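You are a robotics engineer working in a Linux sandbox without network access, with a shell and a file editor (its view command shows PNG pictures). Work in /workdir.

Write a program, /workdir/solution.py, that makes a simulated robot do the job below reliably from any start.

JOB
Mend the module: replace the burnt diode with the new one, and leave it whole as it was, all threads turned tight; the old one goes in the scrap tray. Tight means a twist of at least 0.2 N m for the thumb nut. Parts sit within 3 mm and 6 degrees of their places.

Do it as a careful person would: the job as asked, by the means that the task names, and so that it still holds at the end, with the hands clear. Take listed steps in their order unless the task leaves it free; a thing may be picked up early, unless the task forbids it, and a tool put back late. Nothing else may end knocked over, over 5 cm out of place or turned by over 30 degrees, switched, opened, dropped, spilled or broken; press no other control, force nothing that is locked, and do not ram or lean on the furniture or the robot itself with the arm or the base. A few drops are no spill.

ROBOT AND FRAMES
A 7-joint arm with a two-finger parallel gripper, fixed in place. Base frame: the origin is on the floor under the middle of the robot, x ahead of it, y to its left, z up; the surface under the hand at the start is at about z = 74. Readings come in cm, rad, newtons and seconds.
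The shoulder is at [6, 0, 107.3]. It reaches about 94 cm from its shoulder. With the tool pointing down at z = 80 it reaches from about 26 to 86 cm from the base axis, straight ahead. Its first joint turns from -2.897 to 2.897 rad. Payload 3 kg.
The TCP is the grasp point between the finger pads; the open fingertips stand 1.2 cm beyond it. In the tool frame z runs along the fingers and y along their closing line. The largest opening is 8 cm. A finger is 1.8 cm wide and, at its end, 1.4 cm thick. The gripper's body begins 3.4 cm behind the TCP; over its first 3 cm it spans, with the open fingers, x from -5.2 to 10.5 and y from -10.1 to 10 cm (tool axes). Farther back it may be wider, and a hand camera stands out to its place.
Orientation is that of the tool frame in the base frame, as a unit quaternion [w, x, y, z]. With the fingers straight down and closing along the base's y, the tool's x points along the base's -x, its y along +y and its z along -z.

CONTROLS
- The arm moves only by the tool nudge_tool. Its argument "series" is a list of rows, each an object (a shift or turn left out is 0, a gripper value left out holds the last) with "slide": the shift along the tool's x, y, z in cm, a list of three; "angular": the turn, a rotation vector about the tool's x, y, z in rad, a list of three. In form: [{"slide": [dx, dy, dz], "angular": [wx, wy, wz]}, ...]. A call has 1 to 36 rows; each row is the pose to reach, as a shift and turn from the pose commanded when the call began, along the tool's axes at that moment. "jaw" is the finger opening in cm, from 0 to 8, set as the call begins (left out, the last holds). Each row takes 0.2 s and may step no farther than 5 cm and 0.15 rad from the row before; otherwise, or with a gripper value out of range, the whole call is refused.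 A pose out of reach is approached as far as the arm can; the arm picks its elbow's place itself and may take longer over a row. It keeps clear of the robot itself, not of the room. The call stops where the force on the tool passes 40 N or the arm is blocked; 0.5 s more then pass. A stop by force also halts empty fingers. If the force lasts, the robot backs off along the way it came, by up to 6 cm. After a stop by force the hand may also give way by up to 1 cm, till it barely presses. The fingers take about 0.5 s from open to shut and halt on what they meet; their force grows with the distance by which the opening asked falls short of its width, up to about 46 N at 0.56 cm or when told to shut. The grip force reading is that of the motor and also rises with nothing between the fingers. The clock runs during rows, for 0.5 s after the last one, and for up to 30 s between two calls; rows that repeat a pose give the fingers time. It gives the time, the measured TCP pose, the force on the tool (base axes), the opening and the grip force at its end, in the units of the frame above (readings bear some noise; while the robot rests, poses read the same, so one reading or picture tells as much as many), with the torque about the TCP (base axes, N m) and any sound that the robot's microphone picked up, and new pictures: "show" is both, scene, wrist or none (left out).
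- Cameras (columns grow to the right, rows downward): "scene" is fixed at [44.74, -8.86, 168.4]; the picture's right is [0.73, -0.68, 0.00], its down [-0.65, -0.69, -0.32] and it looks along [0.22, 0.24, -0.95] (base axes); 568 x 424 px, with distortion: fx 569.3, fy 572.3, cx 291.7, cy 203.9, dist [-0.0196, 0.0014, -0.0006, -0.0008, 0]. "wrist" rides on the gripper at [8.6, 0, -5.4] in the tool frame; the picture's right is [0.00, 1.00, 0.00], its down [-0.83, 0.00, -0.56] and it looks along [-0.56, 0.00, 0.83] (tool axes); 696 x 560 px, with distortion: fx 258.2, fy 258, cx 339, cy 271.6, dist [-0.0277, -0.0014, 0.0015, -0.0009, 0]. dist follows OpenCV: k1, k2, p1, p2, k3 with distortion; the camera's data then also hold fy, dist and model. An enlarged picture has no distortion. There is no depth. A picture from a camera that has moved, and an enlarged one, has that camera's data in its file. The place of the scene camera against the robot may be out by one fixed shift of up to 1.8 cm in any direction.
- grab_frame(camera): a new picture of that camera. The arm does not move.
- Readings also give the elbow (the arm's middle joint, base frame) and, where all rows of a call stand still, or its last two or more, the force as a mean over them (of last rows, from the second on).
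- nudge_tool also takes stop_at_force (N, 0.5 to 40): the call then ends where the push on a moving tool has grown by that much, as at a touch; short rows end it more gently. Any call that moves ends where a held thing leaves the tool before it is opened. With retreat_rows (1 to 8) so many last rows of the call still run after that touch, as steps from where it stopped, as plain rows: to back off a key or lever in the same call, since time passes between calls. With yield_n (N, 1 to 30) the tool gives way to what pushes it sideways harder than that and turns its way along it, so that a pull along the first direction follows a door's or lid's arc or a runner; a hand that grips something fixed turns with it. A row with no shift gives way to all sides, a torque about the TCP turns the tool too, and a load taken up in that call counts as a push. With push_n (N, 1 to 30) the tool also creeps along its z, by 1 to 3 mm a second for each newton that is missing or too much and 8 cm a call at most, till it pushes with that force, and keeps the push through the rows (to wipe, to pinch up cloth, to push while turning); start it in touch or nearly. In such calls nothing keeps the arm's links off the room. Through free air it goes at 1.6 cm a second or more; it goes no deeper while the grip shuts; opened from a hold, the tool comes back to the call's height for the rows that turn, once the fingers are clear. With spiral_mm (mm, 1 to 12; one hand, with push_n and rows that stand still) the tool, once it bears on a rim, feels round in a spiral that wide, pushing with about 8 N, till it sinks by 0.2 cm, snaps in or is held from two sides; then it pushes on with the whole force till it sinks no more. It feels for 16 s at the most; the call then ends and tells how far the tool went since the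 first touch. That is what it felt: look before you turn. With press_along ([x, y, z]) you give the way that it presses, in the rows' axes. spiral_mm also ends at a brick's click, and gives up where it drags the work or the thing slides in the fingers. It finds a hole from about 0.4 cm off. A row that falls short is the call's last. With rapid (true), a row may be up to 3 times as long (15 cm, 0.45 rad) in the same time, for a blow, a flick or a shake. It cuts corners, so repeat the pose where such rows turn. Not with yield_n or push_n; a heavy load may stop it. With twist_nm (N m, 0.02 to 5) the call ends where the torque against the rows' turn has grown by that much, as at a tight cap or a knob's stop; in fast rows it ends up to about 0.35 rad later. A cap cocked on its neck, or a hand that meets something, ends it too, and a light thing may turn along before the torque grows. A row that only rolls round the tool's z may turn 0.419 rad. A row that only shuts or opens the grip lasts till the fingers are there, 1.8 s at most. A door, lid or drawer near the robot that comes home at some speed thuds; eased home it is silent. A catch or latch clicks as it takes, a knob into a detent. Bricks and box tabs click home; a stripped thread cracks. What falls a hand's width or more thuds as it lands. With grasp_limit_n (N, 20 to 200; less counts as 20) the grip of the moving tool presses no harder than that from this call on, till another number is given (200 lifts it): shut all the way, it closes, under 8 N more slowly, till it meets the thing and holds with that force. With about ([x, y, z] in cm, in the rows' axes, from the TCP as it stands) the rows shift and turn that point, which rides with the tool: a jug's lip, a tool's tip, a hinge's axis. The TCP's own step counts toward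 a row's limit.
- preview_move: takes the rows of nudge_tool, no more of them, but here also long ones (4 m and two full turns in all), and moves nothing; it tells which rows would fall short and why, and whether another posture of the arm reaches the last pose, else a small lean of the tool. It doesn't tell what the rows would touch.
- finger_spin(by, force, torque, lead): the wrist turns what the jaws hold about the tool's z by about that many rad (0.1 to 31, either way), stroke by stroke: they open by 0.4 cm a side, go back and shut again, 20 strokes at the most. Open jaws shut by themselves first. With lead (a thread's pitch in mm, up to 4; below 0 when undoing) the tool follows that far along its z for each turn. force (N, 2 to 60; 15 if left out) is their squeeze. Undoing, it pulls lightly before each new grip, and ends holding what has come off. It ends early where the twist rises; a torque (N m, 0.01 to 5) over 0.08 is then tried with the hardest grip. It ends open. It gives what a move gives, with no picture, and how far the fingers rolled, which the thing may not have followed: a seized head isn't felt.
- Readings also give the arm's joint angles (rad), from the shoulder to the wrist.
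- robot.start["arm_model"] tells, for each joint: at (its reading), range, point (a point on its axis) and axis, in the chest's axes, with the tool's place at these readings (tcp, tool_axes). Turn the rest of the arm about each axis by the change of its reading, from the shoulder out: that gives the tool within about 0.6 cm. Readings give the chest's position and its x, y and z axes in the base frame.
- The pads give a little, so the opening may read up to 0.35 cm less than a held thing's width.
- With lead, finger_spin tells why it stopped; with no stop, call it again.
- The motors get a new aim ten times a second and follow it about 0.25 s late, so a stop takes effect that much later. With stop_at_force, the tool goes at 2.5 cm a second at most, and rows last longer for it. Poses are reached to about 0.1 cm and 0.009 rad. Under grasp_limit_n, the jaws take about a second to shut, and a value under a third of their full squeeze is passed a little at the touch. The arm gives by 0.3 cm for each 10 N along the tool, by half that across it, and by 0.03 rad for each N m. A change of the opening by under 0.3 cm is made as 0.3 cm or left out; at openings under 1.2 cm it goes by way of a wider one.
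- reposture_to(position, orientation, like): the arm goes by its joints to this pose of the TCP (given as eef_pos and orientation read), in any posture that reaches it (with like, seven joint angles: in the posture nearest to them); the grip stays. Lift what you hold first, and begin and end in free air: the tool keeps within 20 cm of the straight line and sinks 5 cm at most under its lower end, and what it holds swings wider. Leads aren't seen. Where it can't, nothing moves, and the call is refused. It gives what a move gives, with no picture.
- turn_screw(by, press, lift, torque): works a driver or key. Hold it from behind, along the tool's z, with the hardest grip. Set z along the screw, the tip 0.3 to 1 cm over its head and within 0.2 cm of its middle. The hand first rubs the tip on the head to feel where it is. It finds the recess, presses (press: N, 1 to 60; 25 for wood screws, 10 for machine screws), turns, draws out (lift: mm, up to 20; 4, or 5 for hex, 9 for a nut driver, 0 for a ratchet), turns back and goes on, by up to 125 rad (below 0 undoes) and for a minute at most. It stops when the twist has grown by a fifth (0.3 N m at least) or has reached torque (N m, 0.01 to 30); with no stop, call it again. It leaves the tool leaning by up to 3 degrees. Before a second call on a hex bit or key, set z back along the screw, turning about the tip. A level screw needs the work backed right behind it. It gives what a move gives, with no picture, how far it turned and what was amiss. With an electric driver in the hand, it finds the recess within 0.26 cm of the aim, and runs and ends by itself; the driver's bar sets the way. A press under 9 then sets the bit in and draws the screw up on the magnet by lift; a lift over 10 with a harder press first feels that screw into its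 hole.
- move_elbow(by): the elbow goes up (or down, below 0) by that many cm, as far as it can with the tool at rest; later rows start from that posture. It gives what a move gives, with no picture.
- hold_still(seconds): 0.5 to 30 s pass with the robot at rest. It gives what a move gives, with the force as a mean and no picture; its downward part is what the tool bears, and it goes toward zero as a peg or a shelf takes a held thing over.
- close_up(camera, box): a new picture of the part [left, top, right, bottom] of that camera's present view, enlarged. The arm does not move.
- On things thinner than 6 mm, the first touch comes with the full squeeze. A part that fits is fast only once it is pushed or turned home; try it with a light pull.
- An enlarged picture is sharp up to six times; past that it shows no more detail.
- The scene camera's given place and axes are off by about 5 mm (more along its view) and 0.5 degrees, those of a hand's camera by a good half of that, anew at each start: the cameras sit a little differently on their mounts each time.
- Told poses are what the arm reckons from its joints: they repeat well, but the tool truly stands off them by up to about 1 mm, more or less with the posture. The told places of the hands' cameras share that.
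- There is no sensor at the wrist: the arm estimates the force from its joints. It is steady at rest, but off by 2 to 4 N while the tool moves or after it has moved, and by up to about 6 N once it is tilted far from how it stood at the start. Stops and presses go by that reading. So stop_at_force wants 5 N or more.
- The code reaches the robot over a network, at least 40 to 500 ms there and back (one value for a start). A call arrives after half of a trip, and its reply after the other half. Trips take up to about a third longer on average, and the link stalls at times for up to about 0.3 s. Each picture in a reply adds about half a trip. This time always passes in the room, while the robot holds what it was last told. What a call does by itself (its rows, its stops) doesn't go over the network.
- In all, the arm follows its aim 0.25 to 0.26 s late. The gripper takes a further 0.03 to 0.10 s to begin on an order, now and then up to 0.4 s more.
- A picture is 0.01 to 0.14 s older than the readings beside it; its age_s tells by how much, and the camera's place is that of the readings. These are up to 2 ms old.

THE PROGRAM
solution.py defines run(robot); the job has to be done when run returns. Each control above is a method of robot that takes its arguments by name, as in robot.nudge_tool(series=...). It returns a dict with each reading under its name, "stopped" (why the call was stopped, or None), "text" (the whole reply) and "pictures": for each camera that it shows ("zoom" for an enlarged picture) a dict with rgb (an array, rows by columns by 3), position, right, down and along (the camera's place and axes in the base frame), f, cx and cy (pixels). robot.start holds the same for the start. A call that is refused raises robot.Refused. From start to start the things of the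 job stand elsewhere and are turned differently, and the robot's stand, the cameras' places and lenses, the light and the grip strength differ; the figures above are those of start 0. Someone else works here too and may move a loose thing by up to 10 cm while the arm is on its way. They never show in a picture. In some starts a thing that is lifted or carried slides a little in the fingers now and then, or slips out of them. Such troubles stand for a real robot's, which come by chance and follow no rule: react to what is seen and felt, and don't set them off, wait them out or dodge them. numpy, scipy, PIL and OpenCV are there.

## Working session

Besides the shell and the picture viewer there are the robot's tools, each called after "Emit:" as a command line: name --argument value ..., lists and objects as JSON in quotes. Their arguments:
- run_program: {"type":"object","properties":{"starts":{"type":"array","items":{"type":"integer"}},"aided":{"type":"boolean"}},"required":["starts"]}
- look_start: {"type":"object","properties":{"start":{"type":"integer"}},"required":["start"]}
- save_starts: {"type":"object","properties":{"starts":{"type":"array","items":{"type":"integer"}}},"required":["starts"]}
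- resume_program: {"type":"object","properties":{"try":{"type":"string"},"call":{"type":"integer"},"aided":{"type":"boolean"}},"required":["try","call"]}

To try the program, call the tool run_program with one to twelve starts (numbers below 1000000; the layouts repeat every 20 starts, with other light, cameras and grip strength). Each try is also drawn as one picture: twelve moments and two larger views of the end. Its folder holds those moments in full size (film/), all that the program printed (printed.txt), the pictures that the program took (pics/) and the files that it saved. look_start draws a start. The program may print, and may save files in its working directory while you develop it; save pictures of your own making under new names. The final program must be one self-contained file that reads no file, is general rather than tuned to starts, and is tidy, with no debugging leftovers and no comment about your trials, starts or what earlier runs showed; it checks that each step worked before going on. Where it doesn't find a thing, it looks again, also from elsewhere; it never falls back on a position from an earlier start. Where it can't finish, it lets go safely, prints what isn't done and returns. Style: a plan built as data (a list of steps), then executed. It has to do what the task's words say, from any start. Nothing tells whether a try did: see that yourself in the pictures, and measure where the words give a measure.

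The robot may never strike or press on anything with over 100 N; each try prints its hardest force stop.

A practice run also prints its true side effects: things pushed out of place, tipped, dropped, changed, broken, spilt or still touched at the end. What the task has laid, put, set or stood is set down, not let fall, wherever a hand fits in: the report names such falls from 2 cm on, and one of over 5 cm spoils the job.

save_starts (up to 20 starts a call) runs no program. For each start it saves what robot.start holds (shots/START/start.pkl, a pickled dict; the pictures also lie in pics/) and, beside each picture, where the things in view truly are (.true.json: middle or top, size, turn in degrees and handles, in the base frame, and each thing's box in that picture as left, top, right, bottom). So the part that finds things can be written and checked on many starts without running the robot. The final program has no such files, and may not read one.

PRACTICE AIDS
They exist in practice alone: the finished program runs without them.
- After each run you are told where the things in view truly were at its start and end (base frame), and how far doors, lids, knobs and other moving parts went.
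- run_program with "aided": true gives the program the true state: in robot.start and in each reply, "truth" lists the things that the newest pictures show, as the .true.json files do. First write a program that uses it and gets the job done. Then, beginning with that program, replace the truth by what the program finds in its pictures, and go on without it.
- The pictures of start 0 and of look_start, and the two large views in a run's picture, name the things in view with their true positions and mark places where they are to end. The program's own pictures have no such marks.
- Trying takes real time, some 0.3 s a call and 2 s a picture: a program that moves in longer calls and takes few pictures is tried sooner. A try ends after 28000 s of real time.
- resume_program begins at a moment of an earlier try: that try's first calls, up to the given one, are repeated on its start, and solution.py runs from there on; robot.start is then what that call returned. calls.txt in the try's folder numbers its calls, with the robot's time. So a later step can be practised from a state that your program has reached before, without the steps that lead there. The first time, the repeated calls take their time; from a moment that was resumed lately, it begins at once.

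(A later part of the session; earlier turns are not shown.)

```bash
cd /workdir && cat src/e_bench.py
```

```text
# ---------------------------------------------------------------------------------------------
# What is where, and where the hand has room
# ---------------------------------------------------------------------------------------------

GRIP_DEPTH = 0.8
HOVER = 4.0
MOST_LEAN = 1.0
PROP_TILT = 0.085
PIVOT_COST, REGRIP_COST = 1.5, 3.0
WORK_SPACE = block(100, 64, 0, 0, y=6)


@dataclass(eq=False)
class Thing:
    name: str
    kind: Kind
    base: object = None                         # what it moves with: the module, the arm or nothing
    local: np.ndarray = None                    # its pose on that base, as last known
    known: bool = False
    seat: np.ndarray = None                     # the pose on the module at which it belongs

    @property
    def frame(self):
        return self.local if self.base is None else self.base.frame @ self.local

    @property
    def middle(self):
        return placed(self.frame, (0, 0, self.kind.middle))

    def put(self, frame, base=None):
        self.base, self.known = base, True
        self.local = frame if base is None else inverse(base.frame) @ frame

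    def mount(self, module, seat):
        self.base, self.local, self.seat, self.known = module, seat, seat, True


@dataclass
class Places:
    """Poses, in the frame of a base, at which a thing may be let go, and what speaks against each."""
    base: Thing
    local: np.ndarray
    costs: np.ndarray = 0.0
    most_lean: float = MOST_LEAN
    best_roll: float = 0.0

    @property
    def frames(self):
        return self.base.frame @ self.local


@dataclass
class Grip:
    tool: np.ndarray                            # where the fingers shut
    hold: np.ndarray                            # the tool's pose in the thing's frame once they have
    width: float
    opening: float
    cost: float = 0.0


class Relief:
    """The height of the table and of what stands on it, each thing grown sideways by a margin."""
    CELL, CELLS = 0.25, 960

    def __init__(self, things, margin=0.0):
        self.heights = np.full((self.CELLS, self.CELLS), TABLE, np.float32)
        solids = [(placed(thing.frame, corners(box))[:, 2].max(), placed(thing.frame, corners(grown(box, margin))))
                  for thing in things for box in thing.kind.solids or [thing.kind.bounds]]
        for top, points in sorted(solids, key=lambda solid: solid[0]):
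            cv2.fillConvexPoly(self.heights, cv2.convexHull(self._cells(points)), top)

    def _cells(self, points):
        return np.clip(points[..., :2] / self.CELL + (self.CELLS + 1) / 2, 0, self.CELLS - 1).astype(np.int32)

    def at(self, points):
        cells = self._cells(points)
        return self.heights[cells[..., 1], cells[..., 0]]

    def room(self, frames, points):
        """For each pose, how far the points that ride on it could sink before one touches."""
        rooms = [np.zeros(0)]
        for some in np.split(frames, range(200, len(frames), 200)):
            world = points @ some[:, :3, :3].transpose(0, 2, 1) + some[:, None, :3, 3]
            rooms.append((world[..., 2] - self.at(world)).min(1))
        return np.concatenate(rooms)


def holds_of(kind, leans, grips=None):
    """Tool poses, in a thing's frame, at which the fingers shut on it."""
    return np.array([tool_at([0, 0, kind.middle, angle + side, 0, 0]) @ pose(turn=(0, lean, 0)) @ shift(z=-GRIP_DEPTH)
                     for angle, _ in grips or kind.grips for side in (-np.pi / 2, np.pi / 2)
                     for lean in leans if abs(lean) <= kind.leans])


def may_pivot(kind, holds):
    """Whether a thing so held can stand on its pins between the fingers while they turn upright."""
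    return kind.on_pins & (np.abs(holds[..., 1, 1]) > 0.9) & (lean_of(holds) > 0.12) & (lean_of(holds) < MOST_LEAN)


class Bench:
    def __init__(self, arm):
        kinds = {"module": MODULE, "lid": LID, "heat sink": SINK, "first nut": NUT, "second nut": NUT,
                 "new diode": DIODE, "burnt diode": BURNT_DIODE, "sound diode": DIODE, "other sound diode": DIODE,
                 "scrap tray": TRAY, "holder": HOLDER, "leaflet": LEAFLET}
        self.arm = arm
        self.things = {name: Thing(name, kind) for name, kind in kinds.items()}
        self.module = self["module"]
        self.overviews = []

    def __getitem__(self, name):
        return self.things[name]

    @property
    def held(self):
        return next((thing for thing in self.things.values() if thing.base is self.arm), None)

    def standing(self, *but):
        """The things whose places are known, except these and what is in the hand."""
        return [thing for thing in self.things.values()
                if thing.known and thing.base is not self.arm and thing not in but]

    def mounted(self):
        return [thing for thing in self.standing() if thing.base is self.module]

    def assembly(self, *but):
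        """The shape of the module with the parts that are on it."""
        parts = [(part.kind.shape, part.local) for part in self.mounted() if part not in but]
        return joined([(MODULE.shape, np.eye(4)), *parts])

    def covers(self, points):
        """Which points lie over the part of the table on which the work goes on."""
        local = placed(inverse(self.module.frame), points)
        return ((local > WORK_SPACE[0]) & (local < WORK_SPACE[1]))[..., :2].all(-1)

    def room(self, tools, opening, margin):
        """How far the hand, with what it holds, could sink from each pose."""
        points = hand_points(opening)
        if self.held:
            points = np.vstack([points, placed(self.held.local, surface(self.held.kind.bounds, 1.0))])
        return Relief(self.standing(), margin).room(np.array(tools), points)

    def travel(self, target, opening=8.0):
        """Go to a pose, over whatever stands on the way. An empty hand is opened so far meanwhile."""
        jaw = {} if self.held else {"jaw": opening}
        start, end = self.arm.line_to(target)
        stances = np.linspace(start, end, 60)
        room = self.room([tool_at(stance) for stance in stances], max([self.arm.opening, *jaw.values()]), margin=1.3)
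        needed = stances[:, 2] + np.maximum(1.0 - room, 0)
        way = np.linspace(0, length((end - start)[:2]) + 10 * length((end - start)[3:]), len(stances))
        stances[:, 2] = (needed - 0.6 * np.abs(way[:, None] - way)).max(1)
        legs = [np.array([start, stances[0]]), stances, np.array([stances[-1], end])]
        rows = flat(eased(leg, 2.0 if self.held else 3.0) for leg in legs if length(leg[-1] - leg[0]) > 0.01)
        if not self.arm.follow(rows + [target], **jaw):
            raise Trouble("the arm was held up on its way")
        self.arm.trim()

    def lookout(self, point, height, heading):
        """A pose from which the wrist camera has a point in view, facing as near a heading as it can."""
        choices = lattice(spaced(-np.pi, np.pi, 0.2), np.arange(0, 1.3 * height, 2), (0, 4, 8))
        tools = np.array([tool_at([*point + (height + higher) * UP, heading + turn, 0, 0]) @ shift(x=back)
                          for turn, back, higher in choices])
        costs = np.abs(choices) @ (1.0, 0.08, 0.1)
        fine = reachable(tools, spare=1.0) & (np.abs(posture(tools)[2]) < 2.2) & self.covers(tools[:, :3, 3])
        fine[fine] = self.room(tools[fine].reshape(-1, 4, 4), 8, margin=1.5) > 1.5
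        return tools[np.argmin(np.where(fine, costs, np.inf))] if fine.any() else None

    # ----- choosing grips and places

    def effort(self, thing, tools, opening, most_lean=MOST_LEAN, best_roll=0.0):
        """How awkward each of some tool poses at a thing is; infinite where the hand can't be."""
        lean, (stretch, bend, roll) = lean_of(tools), posture(tools)
        effort = (3 * lean + 0.1 * (roll - best_roll) ** 2 + 4 * np.maximum(np.abs(roll) - ROLL_PLAY, 0)
                  + 1.5 * np.maximum(stretch - 70, 0) + 5 * np.maximum(0.1 - bend, 0))
        fine = (lean < most_lean) & (np.abs(tools[..., 2, 1]) < 0.45)
        fine[fine] = reachable(tools[fine]) & reachable(shift(z=HOVER) @ tools[fine])
        points, others = hand_points(opening), self.standing(thing)
        fine[fine] = Relief(others, 0.25).room(tools[fine], points) > 0.08
        effort[fine] += 0.5 * (Relief(others, 1.0).room(tools[fine], points) < 0)
        return np.where(fine, effort, np.inf)

    def _costs(self, thing, places, holds):
        """What it costs to let a thing go at each of some places from each of some holds."""
        tools = places.frames[:, None] @ holds
        effort = self.effort(thing, tools, thing.kind.opening, places.most_lean, places.best_roll)
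        return effort + np.reshape(places.costs, (-1, 1))

    def _onward(self, thing, places, holds):
        """What it costs to bring a thing from each of some holds to the best place without leaving it."""
        costs = self._costs(thing, places, holds).min(0)
        return np.where(np.isinf(costs) & may_pivot(thing.kind, holds), PIVOT_COST + 3 * lean_of(holds), costs)

    def choose(self, thing, places):
        """The best of some places for the thing as it is held, or None."""
        costs = self._costs(thing, places, inverse(thing.local)[None])[:, 0]
        return places.frames[costs.argmin()] if np.isfinite(costs).any() else None

    def _grips(self, thing, frame, line):
        """The grips along one closing line that bring a thing to this pose as the fingers shut."""
        angle, width = line
        twist = max(gap(frame, thing.frame)[1], abs((frame @ spin(angle))[2, 0]))
        if twist > 0.45:
            return []
        opening = min(width + FINGER_PLAY + 4.4 * twist, 8)
        tools = frame @ holds_of(thing.kind, np.radians(np.arange(-180, 180, 5)), [line])
        tools = tools[lean_of(tools) < MOST_LEAN]
        lifts = np.clip(0.3 - Relief(self.standing(thing), 0.25).room(tools, hand_points(opening)), 0, 0.6)
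        tools[:, :3, 3] += lifts[:, None] * (UP - tools[:, :3, 1] * tools[:, 2:3, 1])
        costs = self.effort(thing, tools, opening) + 3 * lifts + 6 * twist
        return [Grip(tool, inverse(frame) @ tool, width, opening, cost)
                for tool, cost in zip(tools, costs) if np.isfinite(cost)]

    def plan_grip(self, thing, places=None):
        """The best grip on a thing where it lies, with an eye to where it is to go."""
        grips = flat(self._grips(thing, thing.frame, line) for line in thing.kind.grips)
        if thing.kind.on_pins and thing.base is None and tilt_of(thing.frame) < 0.8:
            grips += flat(self._grips(thing, stood_up(thing.frame) @ pose(turn=(tilt, 0, 0)), thing.kind.grips[0])
                          for tilt in np.linspace(-0.4, 0.4, 9))
        if not grips:
            raise Trouble(f"the fingers can't get at the {thing.name}")
        costs, holds = np.array([grip.cost for grip in grips]), np.array([grip.hold for grip in grips])
        if places is not None:
            onward = self._onward(thing, places, holds)
            if np.isinf(onward).all():
                onward = self._costs(thing, self.stopovers(thing, places), holds).min(0)
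            costs += np.minimum(onward, 100)
        return grips[costs.argmin()]

    def free_spots(self, thing, turn, count):
        """Level poses on the module's frame, so turned, where the table or the back sheet is bare."""
        near = placed(inverse(self.module.frame), thing.middle) / 3 + (0, -2, 0)
        spots = lattice(*[np.arange(*WORK_SPACE[:, k], 1.5) for k in (0, 1)], [0.0])
        spots = spots[np.argsort(length((spots - near)[:, :2], axis=1))]
        footprint = placed(spin(turn), face(grown(thing.kind.bounds, 2.4), 2, 0, 1.0) * (1, 1, 0))
        around = placed(self.module.frame, spots[:, None] + footprint)
        levels = Relief(self.standing(thing), 0.4).at(around) - TABLE
        bare = np.max([view.colour_at("table", view.project(around)) for view in self.overviews], 0) > 0
        free = (np.abs(levels - BACK_SHEET[1, 2]) < 0.01).all(1) | ((levels == 0) & bare).all(1)
        for other in self.standing(thing):
            if other.base is None and other.kind is DIODE:
                free &= length((around - other.middle)[..., :2], axis=2).min(1) > 9
        free &= length((around.mean(1) - SHOULDER)[:, :2], axis=1) < 76
        places = np.column_stack([spots[:, :2], levels[:, 0], np.full(len(spots), turn)])[free]
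        return level_poses(places[:3 * count:3]), 0.05 * length((places[:, :3] - near)[:3 * count:3], axis=1)

    def props(self, diode):
        """Poses on the module at which a diode on its pins leans against the inside of the frame."""
        wall, sheet_top = BACK_SHEET[1, 1:]
        off = diode.kind.bounds[1, 1] / np.cos(PROP_TILT) + (FRAME[1, 2] - sheet_top) * np.tan(PROP_TILT)
        feet = [spin(side) @ shift(x, off - wall, sheet_top) for side in (0, np.pi) for x in np.linspace(-12, 12, 9)]
        relief, before = Relief(self.standing(diode)), face(block(6, 3, 0, 0, y=1.5), 2, 0, 0.5)
        feet = [foot for foot in feet if np.ptp(relief.at(placed(self.module.frame @ foot, before))) == 0]
        return [foot @ pose(turn=(PROP_TILT, 0, 0)) @ spin(turn) for foot in feet for turn in (0, np.pi)]

    def parking(self, thing):
        """Places nearby at which a part can wait, upright if that can be done."""
        kind, options = thing.kind, []
        small = length(kind.bounds[1, :2]) < 3
        lies = [(kind.resting(kind.rests[0]), 20.0 * kind.on_pins)]
        lies += [(shift(z=0.3) @ kind.resting(rest), 6.0) for rest in kind.rests[1:]]
        lies += [(kind.resting(slant), 0.7) for slant in kind.slants]
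        for way in (0.0,) if small else (0.0, np.pi / 2):
            for spot, far in zip(*self.free_spots(thing, way, 7)):
                options += [(spot @ spin(turn) @ lie, far + cost)
                            for turn in np.arange(0, 6.2, np.pi / 6 if small else np.pi) for lie, cost in lies]
        if kind.on_pins:
            options += [(prop, 0.03 * abs(prop[0, 3])) for prop in self.props(thing)]
        if not options:
            raise Trouble(f"there is no free place for the {thing.name}")
        return Places(self.module, *map(np.array, zip(*options)))

    def settled(self, thing, frames):
        """The poses in which a thing comes to rest when it is let go in these."""
        frames = np.array([stood_up(frame) if tilt_of(frame) < 0.6 else frame for frame in frames])
        levels = Relief(self.standing(thing)).at(frames[:, :3, 3])
        frames[:, 2, 3] += levels - (frames[:, 2, :3] @ corners(thing.kind.bounds).T + frames[:, 2, 3:]).min(1)
        return frames

    def stopovers(self, thing, places):
        """Places at which a part can be left to be gripped anew, costed with the whole way on to other places."""
        parking = self.parking(thing)
        holds = holds_of(thing.kind, np.radians(np.arange(-180, 180, 15)), thing.kind.grips[:2])
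        leaving = self._costs(thing, parking, holds)
        taking = self.effort(thing, shift(z=0.5) @ self.settled(thing, parking.frames)[:, None] @ holds,
                             thing.kind.opening)
        onward = self._onward(thing, places, holds)
        for _ in range(3):
            after = np.minimum((taking + onward).min(1), 50) + REGRIP_COST
            onward = np.minimum(onward, (leaving + after[:, None]).min(0))
        return Places(self.module, parking.local, parking.costs + after)

    def footings(self, diode, hold):
        """Places at which a diode can stand while the fingers turn to another hold."""
        spots, _ = self.free_spots(diode, 0.0, 12)
        places = Places(self.module, np.array([spot @ spin(turn) for spot in spots for turn in NUT.twins]))
        places.costs = self._costs(diode, places, hold[None])[:, 0]
        return places
```

```bash
cd /workdir && cat src/f_eyes.py
```

```text
# ---------------------------------------------------------------------------------------------
# Looking for things
# ---------------------------------------------------------------------------------------------

ENOUGH_EDGES = 0.5
ENOUGH_COLOUR = 0.5


class Eyes:
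    """Takes the camera to where it can see, and keeps the bench up to date with what it sees."""

    def __init__(self, robot, bench):
        self.robot, self.bench, self.arm, self.module = robot, bench, bench.arm, bench.module
        self.lens = View(robot.start["pictures"]["wrist"])
        self.on_tool = inverse(self.arm.frame) @ self.lens.told
        self.mounting = np.eye(4)
        self.white = {camera: guess_white(picture["rgb"]) for camera, picture in robot.start["pictures"].items()}

    def _view(self, picture, but=None):
        hiders = [(self.arm.frame, box) for box in (PALM, *finger_boxes(self.arm.opening))]
        if self.bench.held not in (None, but):
            hiders.append((self.bench.held.frame, grown(self.bench.held.kind.bounds, 0.2)))
        return View(picture, self.white["wrist"], self.mounting, hiders)

    def scene(self):
        return View(self.robot.grab_frame(camera="scene")["pictures"]["scene"], self.white["scene"])

    def wide(self):
        return self._view(self.robot.grab_frame(camera="wrist")["pictures"]["wrist"])

    def close(self, points, but=None):
        """An enlarged wrist picture that takes in some points."""
        pixels = self.lens.pixels(placed(inverse(self.arm.frame @ self.on_tool @ self.mounting), points))
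        low, high = (np.clip(pick(pixels, 0), 0, self.lens.size) for pick in (np.min, np.max))
        size = self.lens.size * np.clip(((high - low) / self.lens.size).max(), 1 / 6, 0.9)
        corner = np.clip((low + high - size) / 2, 0, self.lens.size - size)
        box = [int(value) for value in (*corner, *corner + size)]
        return self._view(self.robot.close_up(camera="wrist", box=box)["pictures"]["zoom"], but)

    def close_to(self, thing, margin):
        return self.close(placed(thing.frame, corners(grown(thing.kind.bounds, margin))), thing)

    def hiders(self, *but):
        return [(thing.frame, box) for thing in self.bench.standing(*but) for box in thing.kind.shape.boxes]

    # ----- the module and its surroundings

    def _module_in(self, view):
        seeds = blobs(view, MODULE, TABLE + 3) + blobs(view, NUT, TABLE + 6)
        seeds = [seed for index, seed in enumerate(seeds) if length(seed - SHOULDER) < 105
                 and all(length((seed - other)[:2]) > 4 for other in seeds[:index])]
        found = [search_colours([view], MODULE.shape, (*seed[:2], TABLE, 0), (7, 7, 0, np.pi / 2)) for seed in seeds]
        return max(found, key=lambda pair: pair[1], default=(None, 0.0))

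    def _set_module(self, frame):
        """Of the module's two like poses, take the one nearer its last, or else facing away from the robot."""
        ahead = frame[:3, 3] - SHOULDER if self.module.local is None else self.module.frame[:3, 1]
        self.module.put(frame if frame[:3, 1] @ ahead > 0 else frame @ spin(np.pi))

    def find_module(self):
        here = bearing(self.arm.frame[:3, 3])
        for turn in (None, -0.7, 0.7, -1.3, 1.3, 0.0):
            if turn is not None:
                self.bench.travel(upright_tool(placed(spin(np.clip(here + turn, -2, 2)), (48, 0, TABLE + 32)), 0.8))
            frame, score = max(map(self._module_in, (self.scene(), self.wide())), key=lambda pair: pair[1])
            if score < ENOUGH_COLOUR + 0.05:
                continue
            self._set_module(frame)
            self.bench.travel(self.over_box(22, -np.pi / 2))
            view = self.wide()
            frame, score = search_colours([view], MODULE.shape, (*frame[:3, 3], yaw_of(frame)), (4, 4, 0, 0.15))
            if score > ENOUGH_COLOUR:
                self._set_module(frame)
                self._measure_white(view)
                return
        raise Trouble("the module is not to be seen")

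    def _measure_white(self, view):
        pixels = view.project(placed(self.module.frame, MODULE.shape.patches[0][1]))
        column, row = np.rint(pixels[view.colour_at("pale", pixels) > 0]).astype(int).T
        self.white["wrist"] = np.percentile(view.picture["rgb"][row, column], 70, axis=0)

    def over_box(self, height, turn=0.0):
        """Above the box, facing along it or turned from that."""
        point = placed(self.module.frame, (0, 0, height))
        tools = np.array([tool_at([*point, yaw_of(self.module.frame) + side, 0, 0]) for side in (0, np.pi)])
        return spin_about(point, turn) @ tools[np.abs(posture(tools)[2]).argmin()]

    def look_round(self):
        """Pictures from above the box in all directions: wide ones, and enlarged ones of the box."""
        wide, close = [], []
        for roll in np.linspace(2.3, -2.3, 4):
            self.bench.travel(upright_tool(placed(self.module.frame, (0, 0, 20)), roll))
            wide.append(self.wide())
            close.append(self.close(placed(self.module.frame, corners(grown(BOX_SPACE, 1.0)))))
        return wide, close

    def survey(self):
        """Find the module, learn from it how the wrist camera sits, and map what stands round it."""
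        self.find_module()
        wide, close = self.look_round()
        lid = self.bench["lid"]
        seats = np.array([shift(z=LID_SEAT) @ spin(turn) for turn in (0, np.pi)])
        lid.mount(self.module, seats[colour_score(close, LID.shape, self.module.frame @ seats).argmax()])
        for name, stud in zip(("first nut", "second nut"), STUDS):
            self.bench[name].mount(self.module, shift(stud, 0, NUT_SEAT))
        self.bench.travel(self.over_box(12))
        close.append(self.close(placed(self.module.frame, corners(BOX_SPACE))))
        shape, guess = self.bench.assembly(), self.module.frame
        numbers, share = fit_edges(
            [(view, shape, lambda n, told=view.told: inverse(nudged(told, n[:6])) @ nudged(guess, n[6:]))
             for view in close], (0.45, 0.45, 0.45, 0.009, 0.009, 0.009, 0.6, 0.6, 0, 0, 0, 0.025))
        if share < ENOUGH_EDGES:
            raise Trouble("the box does not look as a closed box should")
        self.mounting = nudged(np.eye(4), numbers)
        self.module.put(nudged(guess, numbers[6:]))
        self.map_table([View(view.picture, self.white["wrist"], self.mounting, view.hiders) for view in wide])

    def map_table(self, views):
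        """Note the bare table and the large things in wide pictures, and where the new diode seems to be."""
        self.bench.overviews = views
        behind = (*placed(self.module.frame, (0, 24, 0)), yaw_of(self.module.frame))
        frame, score = search_colours(views, LEAFLET.shape, behind, (18, 18, 0, 0.5), trials=5000)
        if score > ENOUGH_COLOUR / 2:
            self.bench["leaflet"].put(frame)
        for name in ("scrap tray", "holder"):
            self.spot_large(self.bench[name], views)
        diode = self.bench["new diode"]
        if diode.local is None:
            spots = flat(self.spots(diode, view) for view in views)
            votes = [sum(length(spot - other) < 1.5 for other in spots) + self._alone(spot, views) for spot in spots]
            if spots:
                diode.local = shift(*spots[np.argmax(votes)][:2], TABLE)

    def _alone(self, spot, views):
        """2 where there is table all round a spot, less where there is not."""
        around = spot * (1, 1, 0) + np.array([point for point, *_ in ring(2.5, TABLE, 16)])
        return 2 * np.max([view.colour_at("table", view.project(around)) for view in views], 0).mean()

    def spot_large(self, thing, views):
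        """Find the tray or the holder in wide pictures by its colour. Tells whether it was found."""
        found = [search_colours([view], thing.kind.shape, (*spot[:2], TABLE, 0), (3, 3, 0, np.pi / 2))
                 for view in views for spot in self.spots(thing, view)]
        frame, score = max(found, key=lambda pair: pair[1], default=(None, 0.0))
        if score > ENOUGH_COLOUR:
            thing.put(frame)
        return score > ENOUGH_COLOUR

    def spots(self, thing, view):
        """Points in reach where a picture has a thing's colour and no other thing accounts for it."""
        others = self.bench.standing(thing)
        relief, leaflet, spots = Relief(others), self.bench["leaflet"], []
        for spot in blobs(view, thing.kind, TABLE):
            ray = np.linspace(spot + (view.eye - spot) * 9 / (view.eye[2] - TABLE), spot, 91)
            spot = ray[np.argmax(ray[:, 2] < relief.at(ray) + max(thing.kind.middle, 0.1))]
            on_leaflet = leaflet.known and view.hidden(spot[None], [(leaflet.frame, box) for box in LEAFLET.solids])[0]
            taken = any(length((spot - other.middle)[:2]) < 1.6 for other in others if other.kind.grips)
            if length((spot - SHOULDER)[:2]) < 98 and self.bench.covers(spot) and not (on_leaflet or taken):
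                spots.append(spot)
        return spots

    def inspect(self):
        """Look at the box from above and bring the module's pose up to date. Gives the picture."""
        for _ in range(4):
            before = self.module.frame
            self.bench.travel(self.over_box(12))
            view = self.close(placed(before, corners(BOX_SPACE)))
            frame, share = fit_pose([view], self.bench.assembly(), before, (0.7, 0.7, 0, 0, 0, 0.05))
            if share < ENOUGH_EDGES:
                self.find_module()
                continue
            self.module.put(frame)
            if gap(before, frame)[0] < 0.5:
                return view
        raise Trouble("the box does not look as it should")

    def inspect_twice(self):
        """Pictures of the box from its end and from its side."""
        views = [self.inspect()]
        self.bench.travel(self.over_box(12, -np.pi / 2))
        return views + [self.close(placed(self.module.frame, corners(BOX_SPACE)))]

    def confirm_module(self):
        """With a part in the hand: see that the module still lies where it lay."""
        frame, share = fit_pose([self.wide()], self.bench.assembly(), self.module.frame, (1, 1, 0, 0, 0, 0.05))
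        if share < ENOUGH_EDGES / 2 or gap(frame, self.module.frame)[0] > 0.5:
            self.find_module()
            raise Trouble("the module has moved")

    def read_sink(self):
        """Note the heat sink on its studs, once the lid is off."""
        sink = self.bench["heat sink"]
        sink.mount(self.module, shift(z=SINK_SEAT))
        self.verify(sink)

    def read_diodes(self):
        """Tell the burnt diode from the sound ones, and which way their stripes point."""
        views = self.inspect_twice()
        seats = np.array([[shift(x, 0, DIODE_SEAT) @ spin(turn) for turn in (0, np.pi)] for x in SOCKETS])
        ways = colour_score(views, BURNT_DIODE.shape, self.module.frame @ seats.reshape(-1, 4, 4)).reshape(-1, 2)
        top = face(block(1.6, 1.1, 0, 2.7), 2, 1, 0.1)
        burns = np.array([np.mean([view.colour_at("burnt", view.project(placed(self.module.frame @ seat, top))) > 0
                                   for view in views]) for seat in seats[:, 0]])
        order = np.argsort(-burns)
        if burns[order[0]] < 2 * burns[order[1]] + 0.05:
            raise Trouble("no diode stands out as burnt")
        for name, socket in zip(("burnt diode", "sound diode", "other sound diode"), order):
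            self.bench[name].mount(self.module, seats[socket, ways[socket].argmax()])
        self.bench["new diode"].seat = seats[order[0], ways[order[1:]].sum(0).argmax()]

    def verify(self, part):
        """See that a part sits on the module as it should."""
        views = self.inspect_twice()
        turns = (0.05, 0.05, 0.0 if part.kind is NUT else 0.05)
        frame, share = fit_pose(views, part.kind.shape, part.frame, (0.3, 0.3, 0.6, *turns), self.hiders(part))
        distance, angle = gap(frame, self.module.frame @ part.seat)
        if share < ENOUGH_EDGES or distance > 0.25 or angle > 0.09:
            raise Trouble(f"the {part.name} does not sit right")

    # ----- loose things

    def _fit_loose(self, views, thing, guess, reach, turn):
        """Fit a thing that lies about so. Gives its pose, the share of edges found and its colour score."""
        kind, upright = thing.kind, tilt_of(guess) < 0.6
        turn = 0.0 if kind is NUT and upright else turn
        spreads, pivot = [(reach, reach, 0, 0, 0, turn)], shift(*placed(guess, (0, 0, kind.middle)))
        if kind.on_pins and upright:
            spreads, pivot = [*spreads, (reach, reach, 0, 0.3, 0, turn)], stood_up(guess)
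        frame, share = fit_simplest(views, kind.shape, guess, spreads, self.hiders(thing), pivot)
        return frame, share, colour_score(views, kind.shape, frame[None])[0]

    def check(self, thing):
        """From where the hand is, bring a loose thing's pose up to date. Tells whether it was seen."""
        turn = 0.7 / max(length(thing.kind.bounds[1]), 4)
        frame, share, score = self._fit_loose([self.close_to(thing, 1.0)], thing, thing.frame, 0.7, turn)
        thing.known = share > ENOUGH_EDGES and score > 0.6 * ENOUGH_COLOUR
        if thing.known:
            thing.put(frame)
        return thing.known

    def check_in_hand(self, thing):
        """Bring up to date how a thing sits in the fingers. Tells whether that could be seen."""
        pivot = self.arm.frame @ shift(*placed(thing.local, (0, 0, thing.kind.middle)))
        spreads = np.outer((0.12, 0.4, 1), (0.6, 0.1, 0.6, 0.0, 0.2, 0.0 if thing.kind is NUT else 0.04))
        frame, share = fit_simplest([self.close_to(thing, 0.8)], thing.kind.shape, thing.frame, spreads, pivot=pivot)
        if share > ENOUGH_EDGES:
            thing.put(frame, self.arm)
        return share > ENOUGH_EDGES

    def _search_points(self, thing):
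        """Where to look for a thing: where it was, where the scene camera shows its like, all round."""
        last = self.module.middle if thing.local is None else thing.middle
        if thing.local is not None:
            yield from [last] * 2
        yield from sorted(self.spots(thing, self.scene()), key=lambda spot: length(spot - last))[:3]
        around = placed(self.module.frame, lattice((-26, 0, 26), (-13, 13), [0.0]))
        yield from sorted(around, key=lambda point: length(point - last))

    def find(self, thing):
        """Search the table for a loose thing."""
        thing.known = False
        for index, point in enumerate(self._search_points(thing)):
            point = np.array([*point[:2], TABLE])
            station = self.bench.lookout(point, 18, bearing(point) + (-0.5, 1.2)[index % 2])
            if station is None:
                continue
            self.bench.travel(station)
            view = self.wide()
            if not thing.kind.grips:
                if self.spot_large(thing, [view]):
                    return
                continue
            spots = sorted(self.spots(thing, view), key=lambda spot: length(spot - point))[:4]
            glimpses = [self._recognise(thing, [self._close_round(thing, spot)], spot) for spot in spots]
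            for frame, quality in sorted(glimpses, key=lambda pair: -pair[1]):
                if quality > 0.8 * ENOUGH_EDGES and self._identify(thing, placed(frame, (0, 0, thing.kind.middle))):
                    return
        raise Trouble(f"the {thing.name} is not to be seen")

    def _close_round(self, thing, spot):
        return self.close(spot + corners(grown(np.zeros((2, 3)), length(thing.kind.bounds[1, :2]) + 1.3)))

    def _recognise(self, thing, views, spot):
        """The way of lying at a spot that suits the pictures best, and how well it does."""
        kind, found = thing.kind, []
        level = float(Relief(self.bench.standing(thing)).at(spot))
        reach = 0.9 + 0.15 * length(kind.bounds[1, :2])
        for rest in kind.rests:
            frame, score = search_colours(views, kind.shape, (*spot[:2], level, 0), (reach, reach, 0, np.pi),
                                          kind.resting(rest))
            if score > 0.6 * ENOUGH_COLOUR:
                frame, share, score = self._fit_loose(views, thing, frame, 0.4 * reach, 0.25 / reach ** 2)
                found.append((frame, 0.7 * share + 0.3 * score))
        return max(found, key=lambda pair: pair[1], default=(None, 0.0))

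    def _identify(self, thing, spot):
        """Look closely at a spot from two sides. Tells whether the thing lies there."""
        views = []
        for turn in (-0.6, 0.9):
            station = self.bench.lookout(spot, 9, bearing(spot) + turn)
            if station is not None:
                self.bench.travel(station)
                views.append(self._close_round(thing, spot))
        frame, quality = self._recognise(thing, views, spot) if views else (None, 0.0)
        if quality < ENOUGH_EDGES:
            return False
        last = frame if thing.local is None else thing.frame
        twins = thing.kind.twins if frame[2, 2] > 0.9 else [0.0]
        thing.put(min((frame @ spin(turn) for turn in twins), key=lambda twin: gap(twin, last)[1]))
        return True
```

```bash
cd /workdir && cat src/g_job.py
```

```text
# ---------------------------------------------------------------------------------------------
# The work
# ---------------------------------------------------------------------------------------------

STROKE = 4.6
STROKE_ADVANCE = THREAD_PITCH * STROKE / (2 * np.pi)
NUT_WIDTH, NUT_SQUEEZE = NUT.grips[0][1], 2.3
PROP_GAP = 0.17
TIGHTENING_TORQUE = 0.4


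class Job:
    """Each step starts and ends with an empty hand, and takes up from whatever state it finds."""

    def __init__(self, robot):
        self.arm = Arm(robot)
        self.bench = Bench(self.arm)
        self.eyes = Eyes(robot, self.bench)
        self.module = self.bench.module

    # ----- picking and placing

    def reach_for(self, thing, tool, opening):
        """Bring the open fingers down round a thing."""
        self.bench.travel(shift(z=HOVER) @ tool, opening)
        if self.arm.feel_down(tool) > 0.3:
            thing.known = thing.base is self.module
            raise Trouble(f"the fingers met something on their way to the {thing.name}")

    def seize(self, thing, grip):
        """Shut the fingers on a thing and lift it clear."""
        self.arm.set_jaw(0)
        if abs(self.arm.opening - grip.width + 0.08) > 0.3:
            thing.known = thing.base is self.module
            self.let_go(grip.opening)
            raise Trouble(f"the fingers missed the {thing.name}")
        miss = (inverse(grip.tool) @ self.arm.frame)[:3, 3] * (1, 0, 1)
        thing.put(self.arm.frame @ inverse(grip.hold @ shift(*miss)), self.arm)
        self.arm.carrying = True
        self.lift()

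    def lift(self):
        room = self.bench.room([self.arm.aim], self.arm.opening, margin=0.5)[0]
        self.arm.rise(np.clip(1.2 - room, 2, 8), step=0.6)

    def let_go(self, opening):
        self.arm.set_jaw(opening)
        self.arm.rise(HOVER, step=1.0)

    def pick(self, thing, places=None):
        for _ in range(5):
            if thing.base is self.module:
                self.eyes.inspect()
            else:
                self.locate(thing)
                before = thing.frame
                self.bench.travel(shift(z=HOVER) @ self.bench.plan_grip(thing, places).tool,
                                  min(thing.kind.opening + 2, 8))
                if not self.eyes.check(thing) or gap(before, thing.frame)[0] > 0.5:
                    continue
            grip = self.bench.plan_grip(thing, places)
            self.reach_for(thing, grip.tool, grip.opening)
            self.seize(thing, grip)
            return
        raise Trouble(f"the {thing.name} does not stay in one place")

    def hover(self, thing, places, height):
        """Hold a thing so high over the best of some places. Gives that place, or None if none suits its hold."""
        for _ in range(3):
            goal, before = self.bench.choose(thing, places), thing.local
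            if goal is None:
                return None
            self.bench.travel(shift(z=height) @ goal @ inverse(thing.local))
            if not self.eyes.check_in_hand(thing):
                raise Trouble(f"the {thing.name} has turned in the fingers")
            if gap(before, thing.local)[1] < 0.05:
                break
        return goal

    def bring(self, thing, places, height):
        """Fetch a thing to above one of some places, changing grip on the way where that is needed."""
        for _ in range(8):
            if not self.bench.held:
                if places.base is self.module:
                    self.eyes.inspect()
                self.pick(thing, places)
            goal = self.hover(thing, places, height)
            if goal is not None:
                return goal
            if may_pivot(thing.kind, inverse(thing.local)):
                self.pivot(thing)
            else:
                self.set_down(thing, self.bench.stopovers(thing, places))
        raise Trouble(f"no grip on the {thing.name} suits its place")

    def lower(self, thing, goal):
        """Sink a held thing on to a place till it bears. Gives how far above the place it has stopped."""
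        return self.arm.feel_down(goal @ inverse(thing.local), beyond=0.7)

    def stand(self, thing, goal):
        """Bring a held thing to bear on the level place under it."""
        if self.lower(thing, goal) > 0.6:
            raise Trouble(f"something is in the way under the {thing.name}")

    def leave(self, thing, goal):
        thing.put(self.bench.settled(thing, [goal])[0])
        self.let_go(thing.kind.opening)

    def pivot(self, diode):
        """Stand a diode on its pins and turn the loosened fingers upright round it."""
        line = diode.kind.grips[0]
        hold = min(holds_of(diode.kind, [0.0], [line]), key=lambda hold: gap(hold, inverse(diode.local))[1])
        goal = self.hover(diode, self.bench.footings(diode, hold), HOVER - 1)
        if goal is None:
            raise Trouble(f"there is no place to stand the {diode.name} on")
        self.stand(diode, goal)
        diode.put(goal)
        self.arm.set_jaw(line[1] + 0.45)
        self.arm.move(goal @ hold, step=0.5)
        self.seize(diode, Grip(goal @ hold, hold, line[1], diode.kind.opening))

    def prop(self, diode, goal):
        """Feel for the frame with a tilted diode, and stand it just short of that, so that it tips against it."""
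        towards = goal[:3, 2] * (1, 1, 0) / np.sin(PROP_TILT)
        self.stand(diode, shift(*-0.6 * towards) @ goal)
        self.arm.rise(0.15)
        for _ in range(2):
            self.arm.feel(towards * (towards @ (goal - diode.frame)[:3, 3] + 0.35), careful=1.5)
        pressed = towards @ (self.arm.aim - self.arm.frame)[:3, 3]
        self.arm.move(shift(*-(PROP_GAP + pressed) * towards - 0.12 * UP) @ self.arm.aim)

    def set_down(self, thing, places):
        goal = self.hover(thing, places, HOVER - 1)
        if goal is None:
            raise Trouble(f"the {thing.name} can't be set down as it is held")
        if np.isclose(tilt_of(goal), PROP_TILT):
            self.prop(thing, goal)
        else:
            self.stand(thing, goal)
        self.leave(thing, goal)

    def put_aside(self, thing):
        """See to it that a part lies clear of the box."""
        if thing.base is None:
            self.locate(thing)
            if placed(thing.frame, corners(thing.kind.bounds))[:, 2].min() < TABLE + 1.0:
                return
        if not self.bench.held:
            self.pick(thing)
        self.set_down(thing, self.bench.parking(thing))

    def seat(self, part, places, height, force):
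        """Fetch a part and lower it on to the module, pressing it home with this force if it stops short."""
        goal = self.bring(part, places, height)
        self.eyes.confirm_module()
        if self.lower(part, goal) > 0.15:
            self.arm.press_down(force)
        if part.kind in (LID, SINK):
            self.lower(part, shift(z=goal[2, 3] - part.frame[2, 3]) @ part.frame)
        if abs(part.frame[2, 3] - goal[2, 3]) > 0.22:
            raise Trouble(f"the {part.name} does not go home")

    # ----- nuts

    def over_stud(self, nut, roll):
        return upright_tool(nut.middle + GRIP_DEPTH * UP, roll)

    def swing_back(self, nut, angle):
        """Roll the open fingers round a nut, ready for the next stroke."""
        self.arm.stroke(angle, nut.middle + GRIP_DEPTH * UP, NUT.opening)
        self.arm.trim()

    def turn(self, nut, angle, squeeze=NUT_SQUEEZE):
        """One stroke on a nut; an angle below 0 undoes it."""
        nut.local = shift(z=-STROKE_ADVANCE * angle / STROKE) @ nut.local
        self.arm.stroke(angle, nut.middle + GRIP_DEPTH * UP, squeeze)
        if abs(self.arm.opening - NUT_WIDTH) > 0.3:
            raise Trouble(f"the fingers missed the {nut.name}")

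    def unscrew(self, nut):
        self.eyes.inspect()
        self.reach_for(nut, self.over_stud(nut, STROKE / 2), NUT.opening)
        squeeze = 0
        while nut.local[2, 3] + STROKE_ADVANCE < NUT_FREE:
            self.turn(nut, -STROKE, squeeze)
            self.swing_back(nut, STROKE)
            squeeze = NUT_SQUEEZE
        for _ in range(6):
            self.arm.move(self.over_stud(nut, STROKE / 2))
            if "come off" in self.arm.spin_fingers(by=-10, force=30, lead=-10 * THREAD_PITCH):
                self.seize(nut, Grip(self.arm.frame, holds_of(NUT, [0.0])[0], NUT_WIDTH, NUT.opening))
                return
        raise Trouble(f"the {nut.name} does not come off")

    def start_thread(self, nut):
        """Set a nut on its stud and give it the first stroke, about its own axis."""
        free = shift(z=NUT_FREE - NUT_SEAT) @ nut.seat
        places = Places(self.module, np.array([free @ spin(turn) for turn in NUT.twins]),
                        most_lean=0.15, best_roll=0.3 - STROKE / 2)
        self.seat(nut, places, 2.0, 8)
        tool, axis = self.arm.aim, nut.middle
        angle = STROKE / 2 - posture(tool)[2]
        shares = np.linspace(0, 1, int(angle / 0.14) + 2)[1:]
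        self.arm.follow([shift(z=-0.08 - STROKE_ADVANCE * share) @ spin_about(axis, -angle * share) @ tool
                         for share in shares])
        nut.put(self.module.frame @ shift(z=-STROKE_ADVANCE * angle / STROKE) @ free, self.module)
        self.arm.set_jaw(NUT.opening)
        self.arm.move(self.over_stud(nut, STROKE / 2))

    def run_down(self, nut):
        """Turn a started nut down and tight."""
        while nut.local[2, 3] - STROKE_ADVANCE > NUT_SEAT:
            self.swing_back(nut, -STROKE)
            self.turn(nut, STROKE)
        self.swing_back(nut, -STROKE)
        nut.local = nut.seat
        for _ in range(5):
            self.arm.move(self.over_stud(nut, -STROKE / 2))
            told = self.arm.spin_fingers(by=12, force=50, lead=10 * THREAD_PITCH, torque=TIGHTENING_TORQUE)
            if "twist at the wrist rose" in told or "turns too hard" in told:
                self.let_go(NUT.opening)
                return
        raise Trouble(f"the {nut.name} does not come tight")

    # ----- the steps of the plan

    def survey(self):
        self.eyes.survey()

    def locate(self, thing):
        if not thing.known:
            self.eyes.find(thing)

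    def take_off_nut(self, nut):
        if nut.base is self.module:
            self.unscrew(nut)
        self.put_aside(nut)

    def read_sink(self):
        self.eyes.read_sink()

    def read_diodes(self):
        self.eyes.read_diodes()

    def scrap(self, diode):
        tray = self.bench["scrap tray"]
        lies = [spin(turn) @ diode.kind.resting(rest) for turn in np.arange(8) * np.pi / 4 for rest in diode.kind.rests]
        for _ in range(5):
            self.locate(tray)
            self.locate(diode)
            if diode.base is None and (np.abs(placed(inverse(tray.frame), diode.middle)) < TRAY.bounds[1]).all():
                return
            before = tray.frame
            goal = self.bring(diode, Places(tray, shift(z=TRAY_FLOOR) @ np.array(lies)), HOVER + 1)
            tray.known = self.eyes.spot_large(tray, [self.eyes.wide()])
            if tray.known and gap(before, tray.frame)[0] < 1.5:
                self.stand(diode, goal)
                self.leave(diode, goal)
                self.eyes.check(diode)
        raise Trouble(f"the {diode.name} is not in the tray")

    def fit(self, part, force):
        if part.base is self.module:
            self.put_aside(part)
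        self.seat(part, Places(self.module, part.seat[None], most_lean=0.25), STUD_TOP + 0.8 - part.seat[2, 3], force)
        part.mount(self.module, part.seat)
        self.let_go(part.kind.opening)
        self.eyes.verify(part)

    def screw_on(self, nut):
        if nut.base is self.module:
            self.take_off_nut(nut)
        self.start_thread(nut)
        self.run_down(nut)
        self.eyes.verify(nut)

    def withdraw(self):
        point = self.arm.aim[:3, 3] * (0.8, 0.8, 0) + (TABLE + 25) * UP
        self.bench.travel(upright_tool(point, np.clip(self.arm.roll, -2, 2)))

    # ----- after a trouble

    def lay_down(self, thing):
        """Lower a thing on to a free spot however it sits in the fingers."""
        spots, _ = self.bench.free_spots(thing, yaw_of(inverse(self.module.frame) @ thing.frame), 1)
        for spot in self.module.frame @ spots:
            self.bench.travel(shift(*spot[:3, 3] + 7 * UP - thing.middle) @ self.arm.aim)
        self.arm.feel_down(shift(z=TABLE + 1.3 - self.arm.aim[2, 3]) @ self.arm.aim)

    def recover(self):
        """Get back to an empty hand in free air."""
        thing = self.bench.held
        if self.arm.carrying:
            self.lift()
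            if attempt(self.put_aside, thing, troubles=Trouble):
                return
        if self.arm.carrying:
            self.lay_down(thing)
        if self.bench.held:
            thing.put(thing.frame)
            thing.known = False
        self.let_go(min(self.arm.opening + FINGER_PLAY, 8))


@dataclass
class Step:
    words: str
    action: object
    thing: str = None
    settings: tuple = ()


PLAN = [
    Step("survey the table", Job.survey),
    Step("find the scrap tray", Job.locate, "scrap tray"),
    Step("find the new diode", Job.locate, "new diode"),
    Step("take off the first thumb nut", Job.take_off_nut, "first nut"),
    Step("take off the second thumb nut", Job.take_off_nut, "second nut"),
    Step("take off the lid", Job.put_aside, "lid"),
    Step("look at the heat sink", Job.read_sink),
    Step("take off the heat sink", Job.put_aside, "heat sink"),
    Step("look at the diodes", Job.read_diodes),
    Step("put the burnt diode in the scrap tray", Job.scrap, "burnt diode"),
    Step("plug in the new diode", Job.fit, "new diode", (24,)),
    Step("put the heat sink back", Job.fit, "heat sink", (8,)),
    Step("put the lid back", Job.fit, "lid", (8,)),
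    Step("screw the second thumb nut on tight", Job.screw_on, "second nut"),
    Step("screw the first thumb nut on tight", Job.screw_on, "first nut"),
]
ATTEMPTS = 4


def attempt(action, *arguments, troubles):
    """Tells whether an action went through; prints why if it did not."""
    try:
        action(*arguments)
    except troubles as trouble:
        print(f"  trouble: {trouble}")
        return False
    return True


def carry_out(job, step, troubles):
    things = [job.bench[step.thing]] if step.thing else []
    for _ in range(ATTEMPTS):
        if attempt(step.action, job, *things, *step.settings, troubles=troubles):
            return True
        if not any(attempt(job.recover, troubles=troubles) for _ in range(ATTEMPTS)):
            break
    return False


def run(robot):
    job, troubles = Job(robot), (Trouble, robot.Refused)
    for index, step in enumerate(PLAN):
        print(step.words)
        if not carry_out(job, step, troubles):
            print("Not done: " + "; ".join(later.words for later in PLAN[index:]))
            break
    else:
        print("The module is mended.")
    attempt(job.withdraw, troubles=troubles)
```

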